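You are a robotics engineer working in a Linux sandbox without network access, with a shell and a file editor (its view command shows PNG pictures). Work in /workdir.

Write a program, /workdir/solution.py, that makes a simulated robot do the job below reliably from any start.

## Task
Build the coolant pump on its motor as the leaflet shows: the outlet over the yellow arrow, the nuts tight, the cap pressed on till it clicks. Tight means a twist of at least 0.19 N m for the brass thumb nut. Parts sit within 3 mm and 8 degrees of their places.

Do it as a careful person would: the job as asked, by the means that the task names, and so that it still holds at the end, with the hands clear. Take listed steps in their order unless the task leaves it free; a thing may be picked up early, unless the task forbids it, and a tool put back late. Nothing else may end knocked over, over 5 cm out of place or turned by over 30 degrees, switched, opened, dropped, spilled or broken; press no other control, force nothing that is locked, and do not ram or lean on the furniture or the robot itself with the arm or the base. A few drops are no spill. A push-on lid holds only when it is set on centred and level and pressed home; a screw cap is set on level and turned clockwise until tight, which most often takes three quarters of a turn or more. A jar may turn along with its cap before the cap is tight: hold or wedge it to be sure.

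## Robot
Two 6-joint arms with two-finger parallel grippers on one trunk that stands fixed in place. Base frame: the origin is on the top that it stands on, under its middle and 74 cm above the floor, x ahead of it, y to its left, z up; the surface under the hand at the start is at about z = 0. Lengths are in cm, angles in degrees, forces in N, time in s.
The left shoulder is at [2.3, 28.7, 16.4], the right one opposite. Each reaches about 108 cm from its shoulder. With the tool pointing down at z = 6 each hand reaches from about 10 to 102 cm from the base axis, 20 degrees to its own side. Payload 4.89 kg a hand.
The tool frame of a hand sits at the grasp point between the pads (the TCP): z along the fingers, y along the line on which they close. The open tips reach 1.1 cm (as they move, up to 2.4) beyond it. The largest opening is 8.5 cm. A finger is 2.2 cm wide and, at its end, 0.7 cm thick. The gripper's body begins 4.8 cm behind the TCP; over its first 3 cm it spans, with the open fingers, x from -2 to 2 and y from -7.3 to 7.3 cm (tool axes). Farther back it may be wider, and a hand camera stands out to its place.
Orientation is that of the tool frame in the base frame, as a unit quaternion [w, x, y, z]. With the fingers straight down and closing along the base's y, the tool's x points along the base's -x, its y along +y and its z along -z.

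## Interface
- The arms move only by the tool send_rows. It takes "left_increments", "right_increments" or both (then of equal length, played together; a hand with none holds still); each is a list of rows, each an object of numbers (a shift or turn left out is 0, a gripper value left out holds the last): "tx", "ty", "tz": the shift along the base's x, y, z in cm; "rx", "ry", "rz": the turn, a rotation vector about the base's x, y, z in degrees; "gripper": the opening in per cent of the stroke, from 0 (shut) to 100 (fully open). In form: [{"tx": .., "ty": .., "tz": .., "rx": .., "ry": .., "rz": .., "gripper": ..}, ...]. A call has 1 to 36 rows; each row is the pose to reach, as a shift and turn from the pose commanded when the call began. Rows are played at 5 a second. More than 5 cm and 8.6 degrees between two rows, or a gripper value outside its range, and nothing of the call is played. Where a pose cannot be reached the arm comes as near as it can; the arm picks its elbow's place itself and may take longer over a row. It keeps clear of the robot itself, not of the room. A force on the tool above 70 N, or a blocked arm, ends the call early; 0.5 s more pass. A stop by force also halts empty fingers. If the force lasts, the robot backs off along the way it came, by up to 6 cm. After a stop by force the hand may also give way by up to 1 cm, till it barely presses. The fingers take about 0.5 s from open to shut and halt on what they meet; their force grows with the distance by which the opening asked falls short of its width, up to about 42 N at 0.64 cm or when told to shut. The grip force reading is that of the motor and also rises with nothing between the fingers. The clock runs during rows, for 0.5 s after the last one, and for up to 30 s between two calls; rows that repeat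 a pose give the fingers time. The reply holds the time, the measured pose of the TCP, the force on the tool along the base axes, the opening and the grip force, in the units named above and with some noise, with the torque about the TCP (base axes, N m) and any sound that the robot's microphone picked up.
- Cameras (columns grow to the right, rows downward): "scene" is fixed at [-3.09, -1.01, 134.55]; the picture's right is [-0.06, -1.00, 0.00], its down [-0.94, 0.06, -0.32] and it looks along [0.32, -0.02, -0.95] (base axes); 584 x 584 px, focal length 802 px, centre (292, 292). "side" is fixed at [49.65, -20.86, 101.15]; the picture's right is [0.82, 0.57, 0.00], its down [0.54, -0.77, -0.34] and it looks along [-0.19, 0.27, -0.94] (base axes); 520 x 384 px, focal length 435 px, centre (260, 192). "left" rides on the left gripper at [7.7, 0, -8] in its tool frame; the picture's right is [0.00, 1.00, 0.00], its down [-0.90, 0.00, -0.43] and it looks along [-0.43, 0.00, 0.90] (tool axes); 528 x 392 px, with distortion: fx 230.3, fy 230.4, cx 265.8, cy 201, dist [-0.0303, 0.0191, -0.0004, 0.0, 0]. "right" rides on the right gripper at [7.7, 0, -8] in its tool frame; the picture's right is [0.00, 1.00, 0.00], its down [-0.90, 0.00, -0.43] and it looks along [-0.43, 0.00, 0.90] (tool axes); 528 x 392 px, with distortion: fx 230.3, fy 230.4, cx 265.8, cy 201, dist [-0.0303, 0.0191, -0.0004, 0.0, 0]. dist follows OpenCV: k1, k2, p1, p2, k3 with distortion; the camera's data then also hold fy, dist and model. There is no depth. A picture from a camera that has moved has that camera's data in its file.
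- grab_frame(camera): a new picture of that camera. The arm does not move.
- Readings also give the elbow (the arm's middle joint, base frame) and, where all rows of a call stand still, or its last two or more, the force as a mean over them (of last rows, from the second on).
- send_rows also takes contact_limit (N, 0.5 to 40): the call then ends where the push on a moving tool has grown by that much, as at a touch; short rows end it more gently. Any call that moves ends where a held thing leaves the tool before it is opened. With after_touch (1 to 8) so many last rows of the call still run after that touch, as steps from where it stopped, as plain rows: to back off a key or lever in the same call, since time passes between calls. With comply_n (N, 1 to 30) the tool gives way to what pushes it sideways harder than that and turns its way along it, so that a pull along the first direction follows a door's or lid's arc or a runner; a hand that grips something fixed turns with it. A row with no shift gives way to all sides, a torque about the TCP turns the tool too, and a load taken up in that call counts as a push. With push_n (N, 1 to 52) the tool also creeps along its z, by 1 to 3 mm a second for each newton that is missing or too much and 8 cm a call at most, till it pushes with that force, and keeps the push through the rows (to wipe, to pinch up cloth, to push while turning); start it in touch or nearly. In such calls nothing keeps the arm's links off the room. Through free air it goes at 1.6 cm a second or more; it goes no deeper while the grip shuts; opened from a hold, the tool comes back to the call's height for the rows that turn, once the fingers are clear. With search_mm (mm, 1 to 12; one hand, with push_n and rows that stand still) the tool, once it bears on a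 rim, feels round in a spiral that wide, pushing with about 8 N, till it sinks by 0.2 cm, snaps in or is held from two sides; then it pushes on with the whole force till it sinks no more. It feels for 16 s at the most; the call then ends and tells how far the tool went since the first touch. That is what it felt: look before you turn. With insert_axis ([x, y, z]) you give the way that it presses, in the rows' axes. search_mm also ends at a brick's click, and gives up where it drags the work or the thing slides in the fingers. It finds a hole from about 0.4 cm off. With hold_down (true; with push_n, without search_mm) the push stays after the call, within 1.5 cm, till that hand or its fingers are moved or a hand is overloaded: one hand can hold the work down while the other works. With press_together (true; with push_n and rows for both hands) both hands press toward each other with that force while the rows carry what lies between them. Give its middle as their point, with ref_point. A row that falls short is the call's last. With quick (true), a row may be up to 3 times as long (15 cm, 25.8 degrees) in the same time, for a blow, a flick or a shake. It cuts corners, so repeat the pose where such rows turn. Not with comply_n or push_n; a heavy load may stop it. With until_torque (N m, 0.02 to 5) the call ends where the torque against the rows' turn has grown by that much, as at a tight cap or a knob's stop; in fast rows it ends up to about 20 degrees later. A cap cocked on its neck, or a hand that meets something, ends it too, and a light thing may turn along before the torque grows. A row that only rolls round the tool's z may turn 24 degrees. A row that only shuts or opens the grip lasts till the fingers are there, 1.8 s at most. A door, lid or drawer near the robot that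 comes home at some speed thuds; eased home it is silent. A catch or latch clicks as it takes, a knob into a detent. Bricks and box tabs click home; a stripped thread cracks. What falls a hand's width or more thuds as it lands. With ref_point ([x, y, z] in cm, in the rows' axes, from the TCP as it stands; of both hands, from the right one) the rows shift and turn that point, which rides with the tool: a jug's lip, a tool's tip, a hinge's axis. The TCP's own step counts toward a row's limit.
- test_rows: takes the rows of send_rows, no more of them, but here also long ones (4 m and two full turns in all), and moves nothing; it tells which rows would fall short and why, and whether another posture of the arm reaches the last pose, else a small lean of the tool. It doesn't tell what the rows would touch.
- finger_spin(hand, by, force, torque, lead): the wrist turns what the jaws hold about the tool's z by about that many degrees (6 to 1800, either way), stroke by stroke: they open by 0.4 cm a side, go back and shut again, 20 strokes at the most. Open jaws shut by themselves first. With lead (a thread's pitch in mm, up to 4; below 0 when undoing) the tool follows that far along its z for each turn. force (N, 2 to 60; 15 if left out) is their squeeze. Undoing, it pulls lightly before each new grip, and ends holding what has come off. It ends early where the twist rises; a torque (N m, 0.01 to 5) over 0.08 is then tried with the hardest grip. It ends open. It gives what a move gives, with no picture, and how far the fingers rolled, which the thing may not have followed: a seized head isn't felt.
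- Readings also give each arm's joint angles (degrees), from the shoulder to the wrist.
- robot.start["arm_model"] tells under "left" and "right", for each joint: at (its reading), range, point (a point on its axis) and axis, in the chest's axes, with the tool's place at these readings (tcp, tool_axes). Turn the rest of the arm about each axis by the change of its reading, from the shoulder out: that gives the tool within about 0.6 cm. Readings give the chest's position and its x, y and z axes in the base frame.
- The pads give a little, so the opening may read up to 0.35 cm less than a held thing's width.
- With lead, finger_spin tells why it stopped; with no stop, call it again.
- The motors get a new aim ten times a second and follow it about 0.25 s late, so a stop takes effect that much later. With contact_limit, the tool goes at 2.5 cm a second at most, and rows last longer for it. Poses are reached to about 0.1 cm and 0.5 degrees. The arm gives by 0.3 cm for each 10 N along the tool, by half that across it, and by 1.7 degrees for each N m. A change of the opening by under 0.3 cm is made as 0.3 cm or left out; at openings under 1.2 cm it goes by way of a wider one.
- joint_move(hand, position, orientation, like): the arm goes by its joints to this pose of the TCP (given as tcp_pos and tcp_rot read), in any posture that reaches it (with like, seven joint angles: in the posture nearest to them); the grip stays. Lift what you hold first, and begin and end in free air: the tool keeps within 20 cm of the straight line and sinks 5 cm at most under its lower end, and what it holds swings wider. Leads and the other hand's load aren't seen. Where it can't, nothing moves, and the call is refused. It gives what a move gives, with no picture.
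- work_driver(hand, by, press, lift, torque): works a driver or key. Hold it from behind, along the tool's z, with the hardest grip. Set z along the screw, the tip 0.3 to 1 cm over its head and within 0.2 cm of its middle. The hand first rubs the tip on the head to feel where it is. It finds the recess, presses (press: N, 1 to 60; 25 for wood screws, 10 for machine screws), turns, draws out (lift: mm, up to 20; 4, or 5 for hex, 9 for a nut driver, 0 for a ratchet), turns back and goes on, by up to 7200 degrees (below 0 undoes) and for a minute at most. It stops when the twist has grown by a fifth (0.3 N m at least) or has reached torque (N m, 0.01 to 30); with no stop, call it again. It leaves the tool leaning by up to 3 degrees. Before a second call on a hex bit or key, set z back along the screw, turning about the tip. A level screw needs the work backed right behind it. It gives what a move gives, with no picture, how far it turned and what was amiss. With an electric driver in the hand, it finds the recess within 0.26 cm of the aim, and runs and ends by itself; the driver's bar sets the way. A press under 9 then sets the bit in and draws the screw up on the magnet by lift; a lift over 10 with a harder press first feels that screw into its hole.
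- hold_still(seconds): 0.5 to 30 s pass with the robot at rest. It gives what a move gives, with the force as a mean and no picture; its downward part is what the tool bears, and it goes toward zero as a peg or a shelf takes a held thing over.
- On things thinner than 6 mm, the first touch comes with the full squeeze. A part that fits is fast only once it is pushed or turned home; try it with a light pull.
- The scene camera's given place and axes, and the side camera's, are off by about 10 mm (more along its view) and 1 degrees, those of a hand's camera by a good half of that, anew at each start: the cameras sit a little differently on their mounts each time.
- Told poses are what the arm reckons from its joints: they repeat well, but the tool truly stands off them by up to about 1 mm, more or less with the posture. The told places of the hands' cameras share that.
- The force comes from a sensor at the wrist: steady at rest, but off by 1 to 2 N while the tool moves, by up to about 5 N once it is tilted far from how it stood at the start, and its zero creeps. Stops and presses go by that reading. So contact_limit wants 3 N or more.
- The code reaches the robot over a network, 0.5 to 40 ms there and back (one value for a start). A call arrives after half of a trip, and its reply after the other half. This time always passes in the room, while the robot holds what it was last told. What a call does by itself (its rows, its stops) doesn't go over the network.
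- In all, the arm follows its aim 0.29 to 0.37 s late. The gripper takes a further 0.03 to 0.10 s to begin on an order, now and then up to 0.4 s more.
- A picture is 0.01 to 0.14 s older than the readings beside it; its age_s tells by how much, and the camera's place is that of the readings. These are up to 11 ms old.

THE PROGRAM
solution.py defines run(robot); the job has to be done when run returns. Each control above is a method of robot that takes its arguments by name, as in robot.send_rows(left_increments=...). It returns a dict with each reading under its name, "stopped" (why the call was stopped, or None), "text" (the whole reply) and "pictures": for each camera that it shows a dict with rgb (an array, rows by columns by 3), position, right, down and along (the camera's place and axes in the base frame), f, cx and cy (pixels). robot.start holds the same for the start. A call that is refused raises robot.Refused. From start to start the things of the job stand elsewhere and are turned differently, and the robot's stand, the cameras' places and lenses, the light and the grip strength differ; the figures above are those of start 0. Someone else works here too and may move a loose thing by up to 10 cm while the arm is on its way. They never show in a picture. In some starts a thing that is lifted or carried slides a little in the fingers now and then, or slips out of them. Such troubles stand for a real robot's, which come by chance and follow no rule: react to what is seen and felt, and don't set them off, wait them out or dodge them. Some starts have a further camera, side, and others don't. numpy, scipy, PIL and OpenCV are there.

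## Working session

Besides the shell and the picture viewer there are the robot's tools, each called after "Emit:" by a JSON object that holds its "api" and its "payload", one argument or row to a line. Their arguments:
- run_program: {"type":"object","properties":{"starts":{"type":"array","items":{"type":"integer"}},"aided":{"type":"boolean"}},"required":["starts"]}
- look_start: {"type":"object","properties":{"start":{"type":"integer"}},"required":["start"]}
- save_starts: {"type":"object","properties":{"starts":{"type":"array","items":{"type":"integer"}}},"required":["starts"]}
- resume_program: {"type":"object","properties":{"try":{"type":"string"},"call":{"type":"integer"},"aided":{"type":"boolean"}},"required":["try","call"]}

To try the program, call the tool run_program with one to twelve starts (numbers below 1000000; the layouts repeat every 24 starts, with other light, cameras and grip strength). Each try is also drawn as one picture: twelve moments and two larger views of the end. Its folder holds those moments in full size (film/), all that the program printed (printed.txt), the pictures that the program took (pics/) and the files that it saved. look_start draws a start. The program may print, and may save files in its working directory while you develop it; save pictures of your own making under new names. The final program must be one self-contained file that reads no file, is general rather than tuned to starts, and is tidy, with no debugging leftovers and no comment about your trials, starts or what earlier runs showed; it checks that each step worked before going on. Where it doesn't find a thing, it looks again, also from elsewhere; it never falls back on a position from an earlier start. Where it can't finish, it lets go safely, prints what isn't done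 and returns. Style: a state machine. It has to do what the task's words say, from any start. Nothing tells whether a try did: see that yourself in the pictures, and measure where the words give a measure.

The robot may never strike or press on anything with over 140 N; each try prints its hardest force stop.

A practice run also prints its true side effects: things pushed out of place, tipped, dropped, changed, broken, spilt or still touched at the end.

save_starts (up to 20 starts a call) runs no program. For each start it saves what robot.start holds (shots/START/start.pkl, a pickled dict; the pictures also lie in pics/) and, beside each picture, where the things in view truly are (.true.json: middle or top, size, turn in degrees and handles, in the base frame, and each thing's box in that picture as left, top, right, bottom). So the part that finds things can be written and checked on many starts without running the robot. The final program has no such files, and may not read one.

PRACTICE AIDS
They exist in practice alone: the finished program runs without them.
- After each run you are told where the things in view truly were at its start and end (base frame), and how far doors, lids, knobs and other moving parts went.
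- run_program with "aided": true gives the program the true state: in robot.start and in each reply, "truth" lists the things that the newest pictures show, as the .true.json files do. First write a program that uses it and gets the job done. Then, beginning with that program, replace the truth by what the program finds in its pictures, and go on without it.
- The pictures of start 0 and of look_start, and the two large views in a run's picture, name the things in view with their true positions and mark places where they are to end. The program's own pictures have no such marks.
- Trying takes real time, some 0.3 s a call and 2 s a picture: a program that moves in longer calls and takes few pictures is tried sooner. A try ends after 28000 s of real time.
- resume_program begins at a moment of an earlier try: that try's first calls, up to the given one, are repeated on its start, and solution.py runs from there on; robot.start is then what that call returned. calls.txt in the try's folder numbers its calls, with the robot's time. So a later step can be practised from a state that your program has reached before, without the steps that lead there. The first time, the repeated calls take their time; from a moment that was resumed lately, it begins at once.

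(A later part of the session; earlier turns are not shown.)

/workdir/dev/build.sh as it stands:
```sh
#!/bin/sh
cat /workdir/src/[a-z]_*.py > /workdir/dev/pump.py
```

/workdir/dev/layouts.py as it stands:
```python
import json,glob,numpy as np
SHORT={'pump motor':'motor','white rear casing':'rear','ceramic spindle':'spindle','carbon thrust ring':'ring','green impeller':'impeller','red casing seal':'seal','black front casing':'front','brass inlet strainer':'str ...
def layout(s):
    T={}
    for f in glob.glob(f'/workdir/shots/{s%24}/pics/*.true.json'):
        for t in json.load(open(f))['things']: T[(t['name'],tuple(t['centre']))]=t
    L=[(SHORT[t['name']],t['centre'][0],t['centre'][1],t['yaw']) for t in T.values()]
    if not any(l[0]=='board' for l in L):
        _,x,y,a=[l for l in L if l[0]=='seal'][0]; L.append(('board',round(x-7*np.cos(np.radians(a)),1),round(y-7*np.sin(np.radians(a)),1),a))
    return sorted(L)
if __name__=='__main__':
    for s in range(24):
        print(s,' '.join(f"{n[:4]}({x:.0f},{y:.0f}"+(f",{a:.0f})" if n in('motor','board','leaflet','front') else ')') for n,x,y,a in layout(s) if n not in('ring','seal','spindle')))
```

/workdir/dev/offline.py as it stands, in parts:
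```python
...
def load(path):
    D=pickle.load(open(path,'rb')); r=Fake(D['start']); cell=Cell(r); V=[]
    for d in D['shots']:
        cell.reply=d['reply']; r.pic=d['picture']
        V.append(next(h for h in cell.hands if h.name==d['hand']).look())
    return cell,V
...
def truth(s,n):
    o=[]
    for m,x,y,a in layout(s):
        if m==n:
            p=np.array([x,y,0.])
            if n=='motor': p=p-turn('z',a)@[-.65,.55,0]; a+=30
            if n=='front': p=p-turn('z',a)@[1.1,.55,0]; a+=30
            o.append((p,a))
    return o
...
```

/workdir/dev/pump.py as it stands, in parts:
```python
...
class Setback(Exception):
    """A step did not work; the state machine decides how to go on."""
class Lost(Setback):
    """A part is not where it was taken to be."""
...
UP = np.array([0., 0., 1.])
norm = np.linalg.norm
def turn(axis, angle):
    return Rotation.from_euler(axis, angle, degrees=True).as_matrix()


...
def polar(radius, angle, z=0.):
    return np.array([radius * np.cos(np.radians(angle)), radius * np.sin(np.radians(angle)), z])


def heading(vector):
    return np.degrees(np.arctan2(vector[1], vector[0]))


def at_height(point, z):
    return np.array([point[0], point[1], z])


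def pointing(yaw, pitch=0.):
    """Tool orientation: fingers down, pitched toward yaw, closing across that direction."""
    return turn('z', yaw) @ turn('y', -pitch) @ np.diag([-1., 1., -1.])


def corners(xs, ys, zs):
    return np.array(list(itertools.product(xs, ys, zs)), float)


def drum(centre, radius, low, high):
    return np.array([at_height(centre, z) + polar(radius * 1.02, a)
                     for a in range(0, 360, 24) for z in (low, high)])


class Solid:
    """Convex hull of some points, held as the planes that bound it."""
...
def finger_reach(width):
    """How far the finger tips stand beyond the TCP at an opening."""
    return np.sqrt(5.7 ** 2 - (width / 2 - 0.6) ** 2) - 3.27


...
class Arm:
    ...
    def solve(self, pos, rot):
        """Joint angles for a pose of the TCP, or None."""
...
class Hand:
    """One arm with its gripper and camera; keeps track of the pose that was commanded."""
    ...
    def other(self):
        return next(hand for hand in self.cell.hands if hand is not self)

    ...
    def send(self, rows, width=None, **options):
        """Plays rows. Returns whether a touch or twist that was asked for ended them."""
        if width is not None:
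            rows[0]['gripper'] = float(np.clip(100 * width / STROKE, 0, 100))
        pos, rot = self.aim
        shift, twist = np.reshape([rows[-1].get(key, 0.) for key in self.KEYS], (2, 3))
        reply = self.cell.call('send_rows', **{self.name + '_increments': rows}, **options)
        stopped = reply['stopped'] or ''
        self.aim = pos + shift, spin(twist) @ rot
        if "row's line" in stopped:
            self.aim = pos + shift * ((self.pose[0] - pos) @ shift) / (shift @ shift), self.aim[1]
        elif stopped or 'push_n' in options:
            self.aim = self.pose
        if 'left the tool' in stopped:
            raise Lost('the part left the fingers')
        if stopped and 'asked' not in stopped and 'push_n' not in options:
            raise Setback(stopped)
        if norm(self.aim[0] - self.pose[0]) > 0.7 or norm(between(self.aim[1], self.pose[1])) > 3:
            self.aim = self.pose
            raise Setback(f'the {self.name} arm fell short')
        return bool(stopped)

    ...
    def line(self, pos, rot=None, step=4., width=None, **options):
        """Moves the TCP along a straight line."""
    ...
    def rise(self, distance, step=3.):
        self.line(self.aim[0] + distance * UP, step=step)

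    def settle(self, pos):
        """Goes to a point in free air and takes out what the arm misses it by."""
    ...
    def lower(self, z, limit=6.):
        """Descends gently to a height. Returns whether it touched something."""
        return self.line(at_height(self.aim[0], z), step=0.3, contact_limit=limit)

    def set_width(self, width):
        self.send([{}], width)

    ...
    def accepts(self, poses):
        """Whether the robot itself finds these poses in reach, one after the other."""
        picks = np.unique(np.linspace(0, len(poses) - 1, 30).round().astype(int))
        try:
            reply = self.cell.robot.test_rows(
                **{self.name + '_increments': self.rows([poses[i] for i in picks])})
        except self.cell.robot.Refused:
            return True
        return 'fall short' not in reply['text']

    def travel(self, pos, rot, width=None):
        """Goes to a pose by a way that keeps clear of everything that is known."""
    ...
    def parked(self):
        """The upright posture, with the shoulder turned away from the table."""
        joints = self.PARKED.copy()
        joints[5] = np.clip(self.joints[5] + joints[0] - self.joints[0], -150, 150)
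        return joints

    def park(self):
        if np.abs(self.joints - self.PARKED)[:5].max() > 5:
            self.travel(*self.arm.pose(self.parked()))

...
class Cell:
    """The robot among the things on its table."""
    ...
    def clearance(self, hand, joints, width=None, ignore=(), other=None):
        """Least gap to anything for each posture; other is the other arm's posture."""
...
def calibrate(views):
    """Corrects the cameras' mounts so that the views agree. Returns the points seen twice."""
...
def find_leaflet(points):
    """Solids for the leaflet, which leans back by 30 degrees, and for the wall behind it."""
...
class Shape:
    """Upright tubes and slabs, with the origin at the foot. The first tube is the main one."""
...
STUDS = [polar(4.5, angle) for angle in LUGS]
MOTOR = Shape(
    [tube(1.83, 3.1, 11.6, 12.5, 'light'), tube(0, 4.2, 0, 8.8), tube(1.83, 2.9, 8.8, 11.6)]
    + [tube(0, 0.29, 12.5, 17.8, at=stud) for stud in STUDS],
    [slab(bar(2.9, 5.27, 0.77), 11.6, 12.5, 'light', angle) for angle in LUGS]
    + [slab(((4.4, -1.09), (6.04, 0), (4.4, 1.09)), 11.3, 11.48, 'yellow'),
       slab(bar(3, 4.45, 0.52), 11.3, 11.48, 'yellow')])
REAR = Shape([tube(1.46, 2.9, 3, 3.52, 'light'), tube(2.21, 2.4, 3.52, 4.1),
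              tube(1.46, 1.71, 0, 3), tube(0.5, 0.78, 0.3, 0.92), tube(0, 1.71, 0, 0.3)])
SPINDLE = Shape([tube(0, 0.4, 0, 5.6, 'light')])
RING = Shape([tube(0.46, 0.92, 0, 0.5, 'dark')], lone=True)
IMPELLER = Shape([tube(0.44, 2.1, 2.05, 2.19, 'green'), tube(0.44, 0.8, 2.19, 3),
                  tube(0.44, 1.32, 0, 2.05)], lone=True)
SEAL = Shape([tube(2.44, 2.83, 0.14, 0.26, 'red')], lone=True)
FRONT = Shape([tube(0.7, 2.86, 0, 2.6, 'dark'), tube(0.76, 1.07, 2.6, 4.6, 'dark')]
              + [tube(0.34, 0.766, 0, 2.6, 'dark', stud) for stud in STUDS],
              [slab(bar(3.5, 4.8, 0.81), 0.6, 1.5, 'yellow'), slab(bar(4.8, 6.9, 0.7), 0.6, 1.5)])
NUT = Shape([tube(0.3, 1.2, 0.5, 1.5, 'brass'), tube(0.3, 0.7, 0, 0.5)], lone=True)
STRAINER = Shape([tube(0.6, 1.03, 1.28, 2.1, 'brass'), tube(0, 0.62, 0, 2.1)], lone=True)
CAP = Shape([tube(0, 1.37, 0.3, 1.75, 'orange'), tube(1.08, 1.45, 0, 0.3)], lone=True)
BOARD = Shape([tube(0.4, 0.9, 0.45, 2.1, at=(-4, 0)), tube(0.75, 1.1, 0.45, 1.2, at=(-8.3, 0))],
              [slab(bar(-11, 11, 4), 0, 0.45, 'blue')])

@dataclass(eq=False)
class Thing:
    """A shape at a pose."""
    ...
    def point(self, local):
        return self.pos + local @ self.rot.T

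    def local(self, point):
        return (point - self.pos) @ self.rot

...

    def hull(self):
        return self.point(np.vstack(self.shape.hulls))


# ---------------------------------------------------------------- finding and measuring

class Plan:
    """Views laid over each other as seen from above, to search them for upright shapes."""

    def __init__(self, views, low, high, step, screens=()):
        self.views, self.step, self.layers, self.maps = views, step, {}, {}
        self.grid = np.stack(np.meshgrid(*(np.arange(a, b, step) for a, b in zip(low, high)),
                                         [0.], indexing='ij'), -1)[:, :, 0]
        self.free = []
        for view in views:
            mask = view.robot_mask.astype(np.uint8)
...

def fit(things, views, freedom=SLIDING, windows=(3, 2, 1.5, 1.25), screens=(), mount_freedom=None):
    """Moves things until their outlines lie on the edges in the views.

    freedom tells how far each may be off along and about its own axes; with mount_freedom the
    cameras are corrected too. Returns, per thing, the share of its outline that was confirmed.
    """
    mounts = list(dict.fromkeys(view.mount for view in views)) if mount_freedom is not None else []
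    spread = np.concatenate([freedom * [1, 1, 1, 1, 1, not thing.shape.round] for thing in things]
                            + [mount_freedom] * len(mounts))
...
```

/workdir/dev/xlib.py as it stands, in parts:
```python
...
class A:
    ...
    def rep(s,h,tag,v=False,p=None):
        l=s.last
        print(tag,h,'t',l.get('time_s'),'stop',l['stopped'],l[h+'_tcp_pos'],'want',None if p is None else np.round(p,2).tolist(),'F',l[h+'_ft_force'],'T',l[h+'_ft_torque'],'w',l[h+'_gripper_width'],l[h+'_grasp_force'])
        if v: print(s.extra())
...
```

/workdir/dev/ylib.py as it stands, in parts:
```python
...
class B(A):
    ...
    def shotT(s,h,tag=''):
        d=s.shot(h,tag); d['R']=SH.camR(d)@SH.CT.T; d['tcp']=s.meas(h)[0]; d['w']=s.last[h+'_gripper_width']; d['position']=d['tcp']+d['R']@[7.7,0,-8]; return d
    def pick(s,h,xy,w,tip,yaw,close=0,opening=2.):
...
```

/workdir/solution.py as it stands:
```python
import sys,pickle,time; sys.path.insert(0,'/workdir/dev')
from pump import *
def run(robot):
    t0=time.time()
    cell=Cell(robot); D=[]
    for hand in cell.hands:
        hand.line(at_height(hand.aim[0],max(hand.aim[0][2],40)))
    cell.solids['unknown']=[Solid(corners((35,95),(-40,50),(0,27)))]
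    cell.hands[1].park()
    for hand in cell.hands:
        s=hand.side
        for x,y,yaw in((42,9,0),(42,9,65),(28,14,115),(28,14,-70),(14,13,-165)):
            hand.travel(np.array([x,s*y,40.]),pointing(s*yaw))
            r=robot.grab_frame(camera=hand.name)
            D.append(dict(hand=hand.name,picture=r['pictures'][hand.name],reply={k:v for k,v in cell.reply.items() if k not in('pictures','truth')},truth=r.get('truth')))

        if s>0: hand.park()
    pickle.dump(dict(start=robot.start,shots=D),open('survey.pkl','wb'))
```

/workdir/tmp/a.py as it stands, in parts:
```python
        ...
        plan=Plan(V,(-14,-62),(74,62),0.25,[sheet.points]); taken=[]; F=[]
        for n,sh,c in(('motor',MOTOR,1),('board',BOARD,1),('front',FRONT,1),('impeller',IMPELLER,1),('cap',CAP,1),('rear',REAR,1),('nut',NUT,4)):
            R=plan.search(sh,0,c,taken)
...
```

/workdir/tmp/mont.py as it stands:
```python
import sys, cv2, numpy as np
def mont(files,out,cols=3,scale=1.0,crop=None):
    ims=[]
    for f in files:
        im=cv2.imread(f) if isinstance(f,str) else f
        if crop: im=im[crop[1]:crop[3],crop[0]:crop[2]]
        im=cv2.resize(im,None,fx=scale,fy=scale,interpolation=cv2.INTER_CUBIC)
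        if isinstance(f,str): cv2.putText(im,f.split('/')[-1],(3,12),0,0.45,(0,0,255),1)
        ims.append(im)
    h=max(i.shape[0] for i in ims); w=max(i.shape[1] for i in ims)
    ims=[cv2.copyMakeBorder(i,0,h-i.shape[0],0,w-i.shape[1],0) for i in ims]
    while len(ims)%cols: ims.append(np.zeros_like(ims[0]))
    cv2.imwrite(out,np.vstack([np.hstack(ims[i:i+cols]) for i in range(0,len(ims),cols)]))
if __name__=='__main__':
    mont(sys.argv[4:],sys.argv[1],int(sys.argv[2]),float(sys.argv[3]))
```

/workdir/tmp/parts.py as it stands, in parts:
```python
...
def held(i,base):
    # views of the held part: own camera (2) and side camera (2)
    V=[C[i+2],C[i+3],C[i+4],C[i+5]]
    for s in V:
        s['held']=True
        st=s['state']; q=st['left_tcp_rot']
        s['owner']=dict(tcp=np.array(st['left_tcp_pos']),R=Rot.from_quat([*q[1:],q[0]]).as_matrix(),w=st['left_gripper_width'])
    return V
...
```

View /workdir/tmp/o.png

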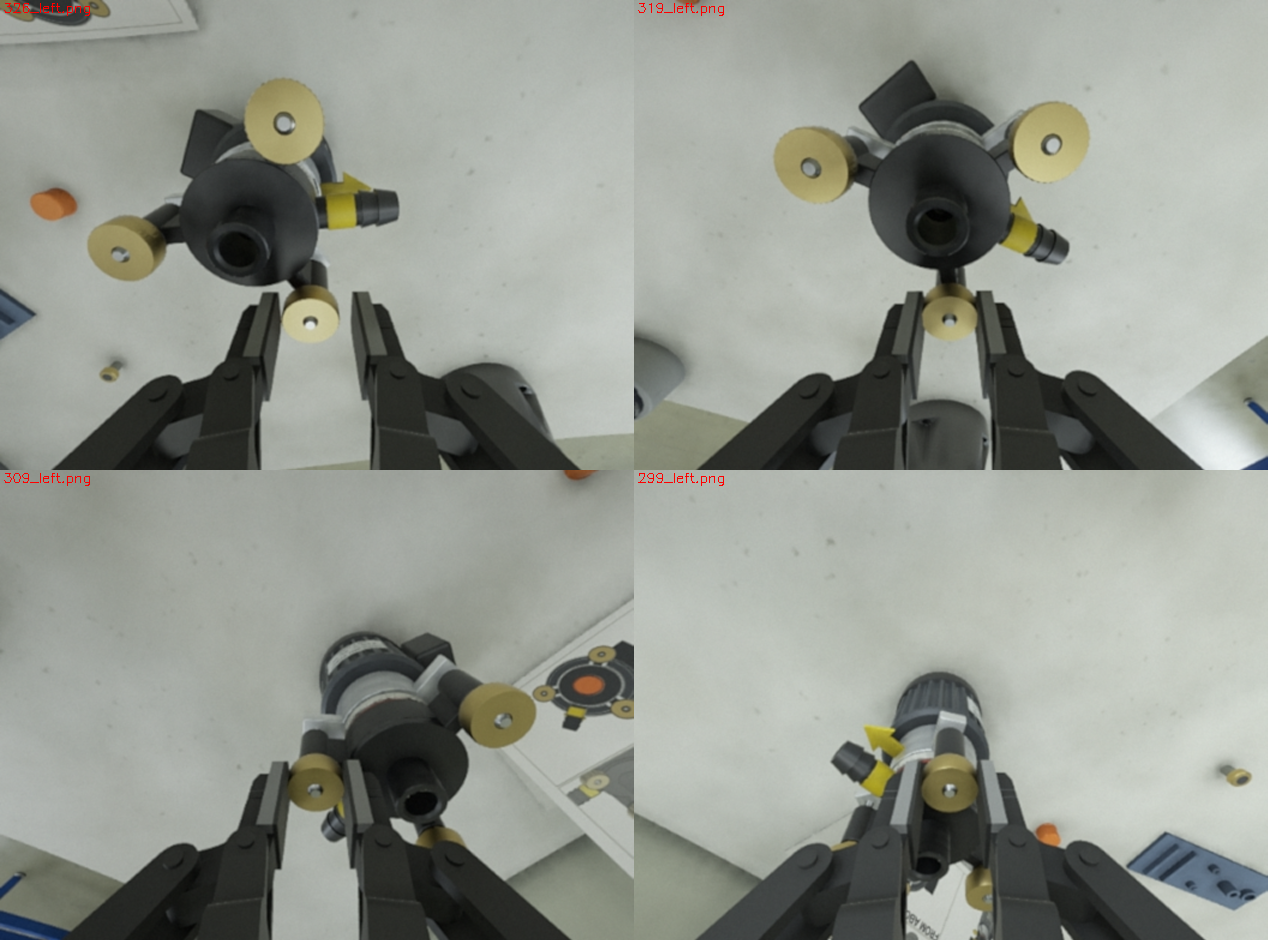

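```bash
cd /workdir; tail -42 runs/020_start0/printed.txt | cut -c1-200; echo; cat runs/021_start0/printed.txt | cut -c1-200 | tail; sed -n '255,300p' runs/020_start0/calls.txt | tr '\n' ';'; tail -30 runs/020_start0/solution.py
```

```text
  j7 102.2 real 7.9 []
    [('mp motor', [44.3, -22.5, 8.9], -116.0, 0, [0.0, 17.8]), ('t casing', [44.2, -23.9, 15.8], -116.0, 0, [13.5, 18.1]), ('humb nut', [43.2, -18.3, 16.9], 170.0, 0, [16.1, 17.6]), ('humb nut', [47.6
rows left t 367.1 stop None [39.81, -25.37, 19.14] want None F [-2.4, 0.7, 0.2] T [-0.02, 0.04, 0.03] w 2.48 42.0
  j7 82.1 real 7.9 []
    [('mp motor', [44.3, -22.5, 8.9], -116.0, 0, [0.0, 17.8]), ('t casing', [44.2, -23.9, 15.8], -116.0, 0, [13.5, 18.1]), ('humb nut', [43.2, -18.3, 16.9], 170.0, 0, [16.1, 17.6]), ('humb nut', [47.6
rows left t 368.4 stop None [39.81, -25.36, 19.14] want None F [-2.8, 1.6, 0.7] T [-0.1, 0.07, 0.02] w 2.48 41.7
  j7 62.0 real 9.8 []
    [('mp motor', [44.3, -22.5, 8.9], -116.0, 0, [0.0, 17.8]), ('t casing', [44.2, -23.9, 15.8], -116.0, 0, [13.5, 18.1]), ('humb nut', [43.2, -18.3, 16.9], 170.0, 0, [16.1, 17.6]), ('humb nut', [47.6
rows left t 369.7 stop None [39.81, -25.35, 19.13] want None F [-0.1, 0.8, 0.0] T [-0.01, 0.11, 0.0] w 2.48 41.4
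  j7 42.3 real 8.5 []
    [('mp motor', [44.3, -22.5, 8.9], -116.0, 0, [0.0, 17.8]), ('t casing', [44.2, -23.9, 15.8], -116.0, 0, [13.5, 18.1]), ('humb nut', [43.2, -18.3, 16.9], 170.0, 0, [16.1, 17.6]), ('humb nut', [47.6
rows left t 370.9 stop None [39.82, -25.35, 19.12] want None F [0.7, -0.1, 0.2] T [0.03, 0.1, 0.02] w 2.48 42.0
  j7 22.3 real 8.7 []
    [('mp motor', [44.3, -22.5, 8.9], -116.0, 0, [0.0, 17.8]), ('t casing', [44.2, -23.9, 15.8], -116.0, 0, [13.5, 18.1]), ('humb nut', [43.2, -18.3, 16.9], 170.0, 0, [16.1, 17.6]), ('humb nut', [47.6
rows left t 373.1 stop None [39.82, -25.35, 19.12] want None F [0.6, 0.6, -0.1] T [-0.05, 0.07, 0.0] w 2.48 41.7
  j7 2.3 real 14.5 []
    [('mp motor', [44.3, -22.5, 8.9], -116.0, 0, [0.0, 17.8]), ('t casing', [44.2, -23.9, 15.8], -115.0, 0, [13.5, 18.1]), ('humb nut', [43.2, -18.3, 16.9], 170.0, 0, [16.1, 17.6]), ('humb nut', [47.6
rows left t 374.4 stop None [39.83, -25.34, 19.11] want None F [0.6, 0.3, -3.1] T [-0.01, 0.06, 0.01] w 2.48 41.7
  j7 -17.8 real 10.7 []
    [('mp motor', [44.3, -22.5, 8.9], -116.0, 0, [0.0, 17.8]), ('t casing', [44.2, -23.9, 15.8], -116.0, 0, [13.5, 18.2]), ('humb nut', [43.2, -18.3, 16.9], 170.0, 0, [16.1, 17.6]), ('humb nut', [47.6
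rows left t 375.6 stop None [39.83, -25.34, 19.11] want None F [0.6, 0.6, -3.0] T [-0.07, 0.07, 0.02] w 2.48 41.7
  j7 -37.6 real 10.7 []
    [('mp motor', [44.3, -22.5, 8.9], -116.0, 0, [0.0, 17.8]), ('t casing', [44.2, -23.9, 15.8], -116.0, 0, [13.5, 18.2]), ('humb nut', [43.2, -18.3, 16.9], 170.0, 0, [16.1, 17.6]), ('humb nut', [47.6
rows left t 376.9 stop None [39.86, -25.35, 19.07] want None F [0.2, 0.5, -3.2] T [-0.07, 0.04, 0.06] w 2.48 41.8
  j7 -57.7 real 9.9 []
    [('mp motor', [44.3, -22.5, 8.9], -116.0, 0, [0.0, 17.8]), ('t casing', [44.2, -23.9, 15.8], -116.0, 1, [13.5, 18.2]), ('humb nut', [43.2, -18.3, 16.9], 170.0, 0, [16.1, 17.6]), ('humb nut', [47.6
rows left t 378.1 stop None [39.86, -25.35, 19.07] want None F [0.0, 0.5, -3.0] T [-0.07, 0.08, 0.05] w 2.48 42.2
  j7 -77.9 real 11.2 []
    [('mp motor', [44.3, -22.5, 8.9], -116.0, 0, [0.0, 17.8]), ('t casing', [44.2, -23.9, 15.8], -116.0, 1, [13.5, 18.2]), ('humb nut', [43.2, -18.3, 16.9], 170.0, 0, [16.1, 17.6]), ('humb nut', [47.6
rows left t 379.4 stop None [39.84, -25.33, 19.17] want None F [0.3, 0.4, -1.3] T [-0.04, 0.05, 0.08] w 2.41 41.8
  j7 -97.7 real 11.1 []
    [('mp motor', [44.3, -22.5, 8.9], -116.0, 0, [0.0, 17.8]), ('t casing', [44.2, -23.9, 15.8], -116.0, 1, [13.5, 18.2]), ('humb nut', [43.2, -18.3, 16.9], 171.0, 0, [16.1, 17.6]), ('humb nut', [47.6
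rows left t 380.7 stop None [39.84, -25.33, 19.17] want None F [0.1, 0.1, -0.3] T [0.04, 0.03, 0.04] w 2.41 42.3
  j7 -117.5 real 12.6 []
    [('mp motor', [44.3, -22.5, 8.9], -116.0, 0, [0.0, 17.8]), ('t casing', [44.2, -23.9, 15.8], -116.0, 1, [13.5, 18.2]), ('humb nut', [43.2, -18.3, 16.9], 174.0, 0, [16.1, 17.6]), ('humb nut', [47.6
rows left t 381.9 stop None [39.98, -25.19, 19.2] want None F [2.4, 4.9, -0.1] T [0.41, -0.13, 0.19] w 2.41 41.9
  j7 -137.7 real 10.8 []
    [('mp motor', [44.9, -23.0, 9.0], -127.0, 1, [-0.1, 18.1]), ('t casing', [44.6, -24.6, 15.9], -127.0, 2, [13.4, 18.4]), ('humb nut', [44.7, -19.0, 17.1], 168.0, 1, [16.3, 17.9]), ('humb nut', [47.
grip left t 384.8 stop None [40.06, -25.11, 19.1] want None F [0.1, 0.0, 0.3] T [0.0, 0.04, 0.0] w 3.2 0.2
left joints allow a turn about the tool's z of: [30.0, -310.0]
    [('mp motor', [44.9, -22.8, 8.9], -126.0, 0, [0.0, 17.8]), ('t casing', [44.6, -24.2, 15.8], -126.0, 1, [13.5, 18.2]), ('humb nut', [44.6, -18.6, 16.9], 172.0, 0, [16.1, 17.6]), ('humb nut', [47.8
go left t 385.7 stop None [39.87, -25.27, 23.06] want [39.85, -25.31, 23.0] F [0.4, 0.0, 0.2] T [0.0, 0.08, -0.01] w 3.2 0.1

      left hand would fall short: row 32, 33, 34, 35, 36 (row 32: the arm would meet the robot's body; short by 0.4 cm and 0.0 degrees; no clear posture reaches the last pose from here; it does with t
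yaw 90 z 12 [(-12, 17), (-8, 17), (-4, 11.0), (0, 10.0), (3, 3.0), (6, 2.0), (8, None), (10, None), (12, None), (14, None)]
      left hand would fall short: row 30, 31, 32, 33, 34, 35, 36 (row 30: the arm would meet the robot's body; short by 0.4 cm and 0.0 degrees; no clear posture reaches the last pose from here)
      every row is in reach
yaw 90 z 20 [(-12, 17), (-8, 17), (-4, 11.0), (0, 3.0), (3, 2.5), (6, None), (8, None), (10, None), (12, None), (14, None)]
      left hand would fall short: row 30, 31, 32, 33, 34, 35, 36 (row 30: the arm would meet the robot's body; short by 0.4 cm and 0.0 degrees; no clear posture reaches the last pose from here)
      every row is in reach
yaw 90 z 30 [(-12, 17), (-8, 17), (-4, 9.5), (0, 3.0), (3, None), (6, None), (8, None), (10, None), (12, None), (14, None)]
go left t 24.1 stop None [24.97, 15.02, 34.99] want [25.0, 15.0, 35.0] F [0.4, 0.2, -0.5] T [-0.02, 0.07, 0.02] w 2.97 0.0
go left t 26.0 stop None [24.96, 15.01, 35.06] want [25.0, 15.0, 35.0] F [-0.2, 0.7, -0.1] T [-0.09, -0.03, 0.0] w 2.97 0.1
255 365.9 s grab_frame;256 367.1 s send_rows;257 367.1 s grab_frame;258 368.4 s send_rows;259 368.4 s grab_frame;260 369.7 s send_rows;261 369.7 s grab_frame;262 370.9 s send_rows;263 370.9 s grab_frame;264 373.1 s send_rows;265 373.1 s grab_frame;266 374.4 s send_rows;267 374.4 s grab_frame;268 375.6 s send_rows;269 375.6 s grab_frame;270 376.9 s send_rows;271 376.9 s grab_frame;272 378.1 s send_rows;273 378.2 s grab_frame;274 379.4 s send_rows;275 379.4 s grab_frame;276 380.7 s send_rows;277 380.7 s grab_frame;278 381.9 s send_rows;279 381.9 s grab_frame;280 384.8 s send_rows;281 384.9 s grab_frame;282 385.7 s send_rows;import sys; sys.path.insert(0,'/workdir/dev')
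from zlib_ import *
def run(robot):
    a=C(robot); L='left'
    M=np.array([43.54,-22.86]); my=-85.6; op=3.2/8.5*100
    a.go('right',[35,-50,68],ori(0)); a.go('right',[31,-22,68],ori(0))
    M,my=a.locate(L,M,my,my+120); S=M+pol(4.5,my+300)+[0,.04]; a.go(L,[*M,25],ori(-60))
    N=np.array([21.8,-29.4])
    a.go(L,[*N,25],ori(-150),grip=50); a.go(L,[*N,5]); N=a.off(L,nut_fn,0)
    a.go(L,[*N,.6+2.4],step=1,contact_limit=10); a.w(L,0,1); a.off(L,nut_fn,0)
    a.go(L,[*N,25]); a.go(L,[*S,25]); a.go(L,[*S,21.2]); a.wind(L,162)
    for k in range(4):
        a.go(L,[*S,18.8],step=.3,contact_limit=6); S=a.meas(L)[0][:2]
        if a.meas(L)[0][2]<19.85: break
    else: return a.save()
    a.shotT(L,'down'); a.tr('nut')
    for k in range(6):
        st=a.send(L,[dict(rz=-23.5*i,tz=-0.0065*i,gripper=0.) for i in range(0,15)],until_torque=0.15)
        if st: break
        a.wind(L,162,op); a.off(L,nut_fn,16.7-.091*(k+1))
    a.tr('nut','front'); a.w(L,0)
    for k in range(16):
        if a.j7(L)<-150: break
        a.send(L,[dict(rz=-10.*i) for i in (1,2,2)]); a.shotT(L,'t'); a.tr('nut','motor','front')
        if abs(a.last[L+'_ft_torque'][2])>0.33 or abs(a.thing('motor')['yaw']+116)>10: break
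    a.w(L,3.2); a.shotT(L,'tight'); a.tr('nut','front','motor'); a.go(L,[*S,23])
    a.save()
```

```bash
cd /workdir; python3 - <<'EOF'
import re
p='src/d_shapes.py'; s=open(p).read()
s=s.replace('''@dataclass(eq=False)
class Thing:''','''def assembly(pieces):
    """One shape made of others, each with its foot at some point."""
    return Shape([(at + at_height(foot, 0), inner, outer, low + foot[2], high + foot[2], colour)
                  for shape, foot in pieces for at, inner, outer, low, high, colour in shape.tubes],
                 [(outline + at_height(foot, 0), low + foot[2], high + foot[2], colour)
                  for shape, foot in pieces for outline, low, high, colour in shape.slabs])


@dataclass(eq=False)
class Thing:''')
s=s.replace('''    def hull(self):
        return self.point(np.vstack(self.shape.hulls))
''','''    def hull(self):
        return self.point(np.vstack(self.shape.hulls))

    def seen_from(self, pos, rot):
        """The same thing, in the frame of a tool at this pose."""
        return Thing(self.shape, (self.pos - pos) @ rot, rot.T @ self.rot)

    def carried(self, pos, rot):
        """Where a thing that is given in the tool's frame is, with the tool at this pose."""
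        return Thing(self.shape, pos + rot @ self.pos, rot @ self.rot)

    def tool_for(self, pos, rot):
        """The pose of the tool that brings a thing, given in the tool's frame, to this pose."""
        return pos - rot @ self.rot.T @ self.pos, rot @ self.rot.T
''')
open(p,'w').write(s)
EOF
cat > src/f_table.py <<'EOF'


# ---------------------------------------------------------------- what stands on the table

@dataclass(eq=False)
class Part:
    """A part of the pump. The heights are those of its foot."""
    name: str
    shape: Shape
    width: float            # of the place where the fingers take it
    tip: float              # how far over its foot the finger tips are then
    entry: float            # where it meets the pump on its way down
    release: float          # where it is let go
    seat: np.ndarray        # where it comes to rest, in the motor's frame
    home: tuple = None      # its place on the parts board, if it has one
    thing: Thing = None     # where it is, while it is loose
    fitted: bool = False


def pump_parts():
    """The parts in the order of the leaflet."""
    nuts = [Part(f'thumb nut {k + 1}', NUT, 2.43, 0.6, 17.8, 16.75, at_height(stud, 16.7))
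            for k, stud in enumerate(STUDS)]
    return [Part('rear casing', REAR, 5.7, 3.05, 12.5, 9.55, 9.55 * UP),
            Part('spindle', SPINDLE, 0.8, 4.4, 13.7, 9.9, 9.9 * UP, (-4, 0, 0.6)),
            Part('lower thrust ring', RING, 1.82, 0.02, 15.5, 14.3, 10.65 * UP, (0.5, 2.1, 1.4)),
            Part('impeller', IMPELLER, 4.17, 2., 15.5, 11.75, 11.2 * UP),
            Part('upper thrust ring', RING, 1.82, 0.02, 15.5, 14.3, 14.2 * UP, (0.5, -2.1, 1.4)),
            Part('seal', SEAL, 0.55, -0.1, 14.2, 14.2, 13.1 * UP, (7, 0, 1.4)),
            Part('front casing', FRONT, 2.15, 2.8, 17.8, 13.5, 13.5 * UP),
            *nuts,
            Part('strainer', STRAINER, 2.1, 1.4, 18.1, 16.85, 16.8 * UP),
            Part('cap', CAP, 2.72, 0.9, 18.9, 18.1, 17.3 * UP)]


class Table:
    """What is known of the things on the table; it keeps the cell's obstacles up to date."""
    AREA = (-14, -62), (74, 62)
    LEAST_SCORE = {REAR: 0.6, MOTOR: 0.4}
    MOUNT_FREEDOM = np.array([0.3, 0.3, 0.5, 0.3, 0.3, 0.3])

    def __init__(self, cell):
        self.cell = cell
        self.parts = pump_parts()
        self.pump = self.board = self.sheet = None
        cell.solids['leaflet'] = [Solid(corners((35, 95), (-40, 50), (0, 27)))]

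    def things(self, but=None):
        every = [self.pump, self.board] + [part.thing for part in self.parts]
        return [thing for thing in every if thing and thing is not but]

    def missing(self):
        return ['motor'] * (not self.pump) + [
            part.name for part in self.parts if not (part.thing or part.fitted)]

    def pump_shape(self):
        return assembly([(MOTOR, 0 * UP)] + [(p.shape, p.seat) for p in self.parts if p.fitted])

    def update(self):
        """Renews the obstacles."""
        solids = self.cell.solids
        for part in self.parts:
            solids[part.name] = [Solid(part.thing.hull())] if part.thing else []
        solids['board'] = [Solid(self.board.hull())] if self.board else []
        if self.pump:
            solids['pump'] = [Solid(np.vstack([self.pump.hull(), drum(self.pump.pos, 6.6, 0, 7)]))]
            nuts = [part for part in self.parts if part.shape is NUT]
            solids['studs'] = [Solid(drum(self.pump.point(nut.seat), 1.2 if nut.fitted else 0.3,
                                          12.5, max(17.8, nut.fitted * (nut.seat[2] + 1.5))))
                               for nut in nuts]

    def find(self, plan, shape, z=0., count=1):
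        """Things of a shape that are not known yet, the clearest first."""
        found = plan.search(shape, z, count, self.things())
        return [thing for score, thing in found if score > self.LEAST_SCORE.get(shape, 0.33)]

    def read(self, views, low, high):
        """Searches part of the table for whatever is missing."""
        def plan():
            screens = [self.sheet.points] + ([self.pump.hull()] if self.pump else [])
            return Plan(views, low, high, 0.25, screens)

        if not self.pump:
            self.pump = next(iter(self.find(plan(), self.pump_shape())), None)
        layout = plan()
        if not self.board:
            self.board = next(iter(self.find(layout, BOARD)), None)
        wanted = [part for part in self.parts if not (part.thing or part.fitted)]
        for part in sorted(wanted, key=lambda part: -part.shape.radius):
            if part.shape not in (NUT, STRAINER) and not part.home:
                part.thing = next(iter(self.find(layout, part.shape)), None)
        brass = [part for part in wanted if part.shape in (NUT, STRAINER)]
        if brass:
            self.sort_brass(brass, layout, views)

    def sort_brass(self, parts, plan, views):
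        """Nuts and strainer look alike from afar; their outlines tell them apart."""
        options = []
        for shape in (NUT, STRAINER):
            for thing in self.find(plan, shape, count=len(parts) + 2):
                options.append((fit([thing], views, screens=self.things())[0], thing))
        places = []
        for share, thing in sorted(options, key=lambda option: -option[0]):
            if share > 0.4 and all(norm(thing.pos - place) > 2.2 for place in places):
                places.append(thing.pos)
                part = next((p for p in parts if p.shape is thing.shape and not p.thing), None)
                if part:
                    part.thing = thing

    def survey(self, views):
        """Calibrates the cameras on views of the whole table, and finds the things in them."""
        if not self.sheet:
            self.sheet, wall = find_leaflet(calibrate(views))
            self.cell.solids['leaflet'] = [self.sheet, wall]
        self.read(views, *self.AREA)
        fit(self.things(), views, screens=self.things(), mount_freedom=self.MOUNT_FREEDOM)
        self.place_board_parts()

    def place_board_parts(self):
        for part in self.parts:
            if part.home and self.board and not part.fitted:
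                part.thing = Thing(part.shape, self.board.point(np.array(part.home)), self.board.rot)
        self.update()

    def measure(self, thing, views, span=2.5, screens=()):
        """Finds a thing close to where it was taken to be, in views from near by."""
        screens = self.things(but=thing) + list(screens)
        trial = replace(thing)
        if span:
            plan = Plan(views, thing.pos[:2] - span, thing.pos[:2] + span, 0.1)
            found = plan.search(thing.shape, thing.pos[2])
            if not found or found[0][0] < 0.3:
                return False
            trial = found[0][1]
        if fit([trial], views, windows=(4, 2.5, 1.5, 1.25), screens=screens)[0] < 0.3:
            return False
        thing.pos, thing.rot = trial.pos, trial.rot
        self.update()
        return True
EOF
cat > src/g_job.py <<'EOF'


# ---------------------------------------------------------------- the job

class Job:
    """The state machine. Each state is a method that returns the next one."""
    OUTLOOKS = ((30, 9, 0), (30, 9, 65), (24, 14, 120), (24, 14, -70), (14, 13, -165))
    HOVER = 20.

    def __init__(self, robot):
        self.cell = Cell(robot)
        self.table = Table(self.cell)
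        self.hand = self.cell.hands[0]
        self.part = self.held = None
        self.calibrated = set()

    def run(self, state=None):
        state = state or self.survey
        while state:
            state = state()

    # ------------------------------------------------------------ helpers

    def use(self, hand):
        """Makes room for a hand by parking the other."""
        hand.other.park()
        self.hand = hand

    def room(self, hand, poses, width, ignore=()):
        """Least clearance of a hand in some poses while the other is parked."""
        joints = [hand.arm.solve(*pose) for pose in poses]
        if any(posture is None for posture in joints):
            return -np.inf
        return self.cell.clearance(hand, np.array(joints), width, ignore, hand.other.parked()).min()

    def roll_needed(self, hand, pose):
        return abs(hand.arm.solve(*pose)[5] - hand.joints[5])

    def sight_pump(self, screens=()):
        """Measures the pump from where the hand is."""
        view = self.hand.look()
        if not (self.table.measure(self.table.pump, [view], 0, screens)
                or self.table.measure(self.table.pump, [view], 4, screens)):
            raise Lost('the pump is not where it was')
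        return view

    def refine_camera(self):
        """Corrects the camera's mount on close views of the pump from all round."""
        hand, pump = self.hand, self.table.pump
        views = []
        for k, yaw in enumerate(range(0, 360, 72)):
            pose = pump.pos + (23.5 + 4 * (k % 2)) * UP, pointing(pump.yaw + yaw)
            if self.room(hand, [pose], 5) > 1.5:
                hand.travel(*pose, width=5)
                views.append(self.sight_pump())
        fit([pump], views, mount_freedom=np.array([0.1, 0.1, 0.15, 0.15, 0.15, 0.15]))
        self.calibrated.add(hand)

    # ------------------------------------------------------------ states

    def survey(self):
        for hand in self.cell.hands:
            hand.line(at_height(hand.aim[0], max(hand.aim[0][2], 40)))
        views = []
        for hand in self.cell.hands:
            self.use(hand)
            for x, y, yaw in self.OUTLOOKS:
                hand.travel(np.array([x, hand.side * y, 40.]), pointing(hand.side * yaw))
                views.append(hand.look())
        self.table.survey(views)
        if self.table.missing():
            raise Setback(f'not found: {", ".join(self.table.missing())}')
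        return self.choose

    def choose(self):
        self.part = next((part for part in self.table.parts if not part.fitted), None)
        if self.part is None:
            return None
        if self.part.shape is STRAINER:
            return None
        return self.pick

    def grips(self, part):
        """Tool poses that take a part."""
        thing, reach = part.thing, finger_reach(part.width)
        pitches = (0, 12, -12, 24, -24, 36, -36)
        if part.shape is SEAL:
            yaws = self.table.board.yaw + np.array([0, 180])
            places = [(yaw, polar(side * 2.63, yaw + 90)) for yaw in yaws for side in (-1, 1)]
        else:
            places = [(thing.yaw + yaw, 0 * UP) for yaw in range(0, 360, 15)]
        for pitch, (yaw, offset) in itertools.product(pitches, places):
            rot = pointing(yaw, pitch)
            tip = max(thing.pos[2] + part.tip, 0.1 + 1.1 * abs(rot[2, 0]))
            yield at_height(thing.pos + offset, tip) - reach * rot[:, 2], rot

    def placings(self, hand, part, held):
        """Tool poses that hold a part at its release, with their clearance."""
        pump = self.table.pump
        for yaw in (0,) if part.shape is FRONT else range(0, 360, 15):
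            pos, rot = held.tool_for(pump.point(at_height(part.seat, part.release)),
                                     turn('z', pump.yaw + yaw))
            above = pos + (self.HOVER - part.release) * UP, rot
            yield self.room(hand, [(pos, rot), above], part.width + 1, ('pump',)), (pos, rot)

    def plan_grip(self, part):
        """The hand and the pose that take a part best and can also put it in its place."""
        options = []
        ignore = ('table', part.name) + ('board',) * bool(part.home)
        for hand, (pos, rot) in itertools.product(self.cell.hands, self.grips(part)):
            room = self.room(hand, [(pos, rot), (pos + 6 * UP, rot)], part.width + 1.4, ignore)
            if room > 0:
                lean = np.degrees(np.arcsin(abs(rot[2, 0])))
                merit = (min(room, 2) - lean / 15 + 0.5 * (hand is self.hand)
                         - self.roll_needed(hand, (pos, rot)) / 1000)
                options.append((merit, hand, (pos, rot)))
        for _, hand, pose in sorted(options, key=lambda option: -option[0]):
            held = part.thing.seen_from(*pose)
            if any(room > 0.2 for room, _ in self.placings(hand, part, held)):
                return hand, pose
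        raise Setback(f'no hand can take the {part.name}')

    def pick(self):
        part, table = self.part, self.table
        hand, (pos, rot) = self.plan_grip(part)
        self.use(hand)
        if hand not in self.calibrated:
            self.refine_camera()
        offset = pos - part.thing.pos
        hand.travel(at_height(pos, max(10.5, pos[2] + 4.5)), rot, part.width + 1.4)
        view = hand.look()
        if part.home and table.measure(table.board, [view], 0):
            table.place_board_parts()
        if not table.measure(part.thing, [view], 0 if part.home else 2.5):
            raise Lost(f'the {part.name} is not where it was')
        hand.line(at_height(part.thing.pos + offset, hand.aim[0][2]))
        if hand.line(part.thing.pos + offset, step=0.5, contact_limit=8):
            raise Setback(f'the fingers met something at the {part.name}')
        if not table.measure(part.thing, [hand.look()], 0):
            raise Lost(f'the {part.name} is not between the fingers')
        if norm(part.thing.pos + offset - hand.pose[0]) > 0.08:
            hand.settle(part.thing.pos + offset)
        hand.set_width(0)
        if abs(hand.width - part.width) > 0.2:
            raise Setback(f'the {part.name} is not gripped as planned')
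        if part.shape.round:
            part.thing.rot = turn('z', heading(rot[:, 1]) - 90)
        self.held = part.thing.seen_from(*hand.pose)
        self.held.pos[1] = np.sign(self.held.pos[1]) * 2.535 if part.shape is SEAL else 0
        part.thing = None
        table.update()
        centre = self.held.point(part.shape.height / 2 * UP)
        hand.load = np.array([[*centre, np.hypot(part.shape.radius, part.shape.height / 2)]])
        hand.rise(5, step=1.5)
        return self.place

    def sight_load(self, view):
        """Measures how the part lies in the fingers."""
        thing = self.held.carried(view.tcp, view.rot)
        share, = fit([thing], [view], np.array([0.2, 0.2, 0.02, 1, 1, 2]))
        if share < 0.25:
            raise Lost(f'the {self.part.name} is not in the fingers')
        self.held = thing.seen_from(view.tcp, view.rot)

    def place(self):
        part, hand, pump = self.part, self.hand, self.table.pump
        self.sight_load(hand.look())
        load, hand.load = hand.load, hand.load[:0]
        _, (pos, rot) = max(self.placings(hand, part, self.held), key=lambda option: (
            min(option[0], 1) - (option[0] > 0 and self.roll_needed(hand, option[1]) / 2000)))
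        hand.load = load
        yaw = self.held.carried(pos, rot).yaw - pump.yaw

        def tool_at(z):
            return self.held.tool_for(pump.point(at_height(part.seat, z)), turn('z', pump.yaw + yaw))

        hand.travel(*tool_at(self.HOVER))
        for z in (part.entry + 0.8, part.entry + 0.4):
            self.sight_load(self.sight_pump([self.held.carried(*hand.pose)]))
            pos, rot = tool_at(z)
            hand.line(at_height(pos, hand.aim[0][2]), rot)
            if hand.line(pos, step=0.5, contact_limit=6):
                raise Setback(f'the {part.name} met something over the pump')
        self.insert(tool_at(part.entry + 0.4)[0], tool_at(part.release)[0][2])
        hand.set_width(max(part.width + 0.8, 1.25))
        hand.load, self.held = hand.load[:0], None
        hand.line(at_height(hand.aim[0], max(hand.aim[0][2] + 3, self.HOVER + 3)), step=2)
        return self.check

    def insert(self, start, depth):
        """Lowers the held part to a depth; where it catches, tries a little to each side."""
        hand = self.hand
        for k, radius in enumerate([0] + [0.07] * 4 + [0.14] * 6):
            hand.settle(start + polar(radius, heading(hand.aim[1][:, 1]) + 90 + 137.5 * k))
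            height = np.inf
            while hand.pose[0][2] < height - 0.1:
                height = hand.pose[0][2]
                hand.lower(depth - 0.05)
                if hand.pose[0][2] < depth + 0.15:
                    return
                hand.line(hand.pose[0] + 0.03 * UP)
            hand.line(at_height(hand.aim[0], start[2]), step=1)
        raise Setback(f'the {self.part.name} does not go in')

    def check(self):
        part, table = self.part, self.table
        seated = Thing(part.shape, table.pump.point(part.seat), table.pump.rot)
        view = self.sight_pump([seated])
        seated = Thing(part.shape, table.pump.point(part.seat), table.pump.rot)
        share, = fit([seated], [view], np.array([0.05, 0.05, 0.5, 5, 5, 3]), screens=[table.pump])
        self.note('check', share, table.pump.local(seated.pos) - part.seat, seated.tilt)
        part.fitted = True
        table.pump.shape = table.pump_shape()
        table.update()
        return self.choose

    def note(self, *things):
        pass


def run(robot):
    Job(robot).run()
EOF
sh dev/build.sh
cat > dev/devrun.py <<'EOF'
"""Development wrapper: logs, checkpoints, resume."""
import sys,pickle,time,io,traceback,os,glob
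import numpy as np
import pump as P
np.set_printoptions(suppress=True,precision=2,linewidth=200)
SH={k:v for k,v in vars(P).items() if isinstance(v,P.Shape)}
SN={id(v):k for k,v in SH.items()}
TN=dict(MOTOR='pump motor',REAR='white rear casing',SPINDLE='ceramic spindle',RING='carbon thrust ring',IMPELLER='green impeller',SEAL='red casing seal',FRONT='black front casing',STRAINER='brass inlet strainer',NUT='brass thumb nut',CAP='orange inlet cap',BOARD='pump parts board')
class Pk(pickle.Pickler):
    def persistent_id(s,o):
        if isinstance(o,P.Shape) and id(o) in SN: return SN[id(o)]
        if isinstance(o,Spy): return 'robot'
class Un(pickle.Unpickler):
    robot=None
    def persistent_load(s,k): return s.robot if k=='robot' else SH[k]
def f(x):
    if isinstance(x,(float,np.floating)): return f'{x:.2f}'
    if isinstance(x,(list,tuple)): return '['+' '.join(map(f,x))+']'
    if isinstance(x,np.ndarray): return f(x.tolist())
    return str(x)
class Spy:
    def __init__(s,robot):
        s.r=robot; s.start=robot.start; s.Refused=robot.Refused; s.n=0; s.t=0; s.truth=robot.start.get('truth'); s.out=open('log.txt','w',buffering=1); s.t0=time.time()
    def log(s,*a): print(f'{s.n:4d} {s.t:6.1f}',*map(f,a),file=s.out)
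    def __getattr__(s,name):
        def call(**k):
            try: r=getattr(s.r,name)(**k)
            finally: s.n+=1
            s.t=r.get('time_s',s.t)
            if r.get('pictures') and r.get('truth'): s.truth=r['truth']
            if name not in('grab_frame','test_rows'):
                h='left' if 'left_increments' in k or k.get('hand')=='left' else 'right'
                rows=k.get(h+'_increments',[]); o={a:b for a,b in k.items() if 'increments' not in a}
                extra=[l for l in r['text'].splitlines() if any(w in l.lower() for w in('sound','heard','click','thud','crack','micro','short'))]
                s.log('   >',h[0],len(rows),{a:round(b,2) for a,b in rows[-1].items() if abs(b)>.005} if rows else name,o or '',r[h+'_tcp_pos'],'F',r[h+'_ft_force'],'Tz',r[h+'_ft_torque'][2],'w',r[h+'_gripper_width'],(r['stopped'] or '')[:60],*extra)
            elif name=='test_rows' and 'fall short' in r['text']: s.log('   test',r['text'][:200].replace('\n',' '))
            return r
        return call
    def true(s,shape,pos):
        n=TN.get(SN.get(id(shape),'MOTOR')); T=s.truth['things'] if isinstance(s.truth,dict) else s.truth
        c=[t for t in T or [] if t['name']==n]
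        if not c: return ''
        t=min(c,key=lambda t:np.linalg.norm(np.array(t['centre'])-pos)); p=np.array(t['centre'],float); y=t['yaw']
        if n=='pump motor': p-=P.turn('z',y)@[-.65,.55,0]; y+=30
        if 'front' in n: p-=P.turn('z',y)@[.97,1.23,0]; y+=30
        return f"true {p[0]:.2f} {p[1]:.2f} z{t['foot_top_z']} yaw {y:.0f} tilt {t['tilt']}"
def setup(robot):
    spy=Spy(robot); rec=[]
    fit0,search0,look0=P.fit,P.Plan.search,P.Hand.look
    def fit(things,views,*a,**k):
        before=[t.pos.copy() for t in things]; q=fit0(things,views,*a,**k)
        for t,b,x in zip(things,before,q): spy.log('  fit',SN.get(id(t.shape),'PUMP'),f'{len(views)}v q',x,t.pos,'moved',t.pos-b,'yaw',t.yaw,'tilt',t.tilt,spy.true(t.shape,t.pos))
        if k.get('mount_freedom') is not None: spy.log('  mounts',*[m.error for m in dict.fromkeys(v.mount for v in views)])
        return q
    def search(self,shape,*a,**k):
        r=search0(self,shape,*a,**k); spy.log('  search',SN.get(id(shape),'PUMP'),*[f'{s:.2f}@{t.pos[0]:.1f},{t.pos[1]:.1f}' for s,t in r]); return r
    def look(self):
        v=look0(self); spy.log('  look',self.name)
        d=dict(vars(v)); d.pop('smooth'); d.pop('logs'); d.pop('fingers'); d['mount']=dict(vars(v.mount)); d['truth']=spy.truth
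        os.makedirs('views',exist_ok=True); pickle.dump(d,open(f'views/{spy.n:04d}.pkl','wb')); return v
    P.fit,P.Plan.search,P.Hand.look=fit,search,look
    P.Job.note=lambda self,*a:spy.log('  note',*a)
    def wrap(name):
        m=getattr(P.Job,name)
        def g(self):
            spy.log('STATE',name,self.part.name if self.part else '',self.hand.name,f'real {time.time()-spy.t0:.0f}')
            os.makedirs('ck',exist_ok=True); Pk(open(f'ck/{spy.n:04d}_{name}.pkl','wb')).dump({k:(v.__name__ if callable(v) else v) for k,v in vars(self).items()})
            if STOP and STOP(self,name): raise SystemExit
            try: return m(self)
            except P.Setback as e: spy.log('SETBACK',type(e).__name__,e); raise
        g.__name__=name; setattr(P.Job,name,g)
    for name in STATES:
        if hasattr(P.Job,name): wrap(name)
    return spy
STATES='survey choose pick place check run_down tighten press_cap search finish give_up recover put_down set_upright mend inspect'.split()
STOP=None
def run(robot,resume=None,body=None):
    spy=setup(robot)
    try:
        if resume:
            fn,=glob.glob(f'/workdir/runs/{resume}*.pkl'); u=Un(open(fn,'rb')); u.robot=spy
            job=P.Job.__new__(P.Job); vars(job).update(u.load()); spy.n=int(os.path.basename(fn)[:4])
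            if body: body(job,spy)
            else: job.run(getattr(job,os.path.basename(fn)[5:-4]))
        elif body: body(P.Job(spy),spy)
        else: P.Job(spy).run()
    except SystemExit: pass
    except Exception:
        spy.log(traceback.format_exc()); print(traceback.format_exc().splitlines()[-1])
    spy.log('END',f'real {time.time()-spy.t0:.0f}')
EOF
cat > solution.py <<'EOF'
import sys; sys.path.insert(0,'/workdir/dev')
import devrun
def run(robot): devrun.run(robot)
EOF
python3 -c "
import sys; sys.path.insert(0,'dev'); import devrun"; head -5 runs/023_start0/calls.txt; grep -c . runs/023_start0/calls.txt; grep test runs/023_start0/calls.txt | head -3
```

```text
1 1.3 s send_rows
2 2.3 s send_rows
3 2.4 s test_rows
4 7.6 s send_rows
5 7.6 s test_rows
44
3 2.4 s test_rows
5 7.6 s test_rows
9 10.4 s test_rows
```

```bash
cd /workdir; sed -i 's/\[.97,1.23,0\]/[.54,1.11,0]/' dev/devrun.py; sed -i 's/\[1.1,.55,0\]/[.54,1.11,0]/' dev/offline.py
```

```text
(no output)
```

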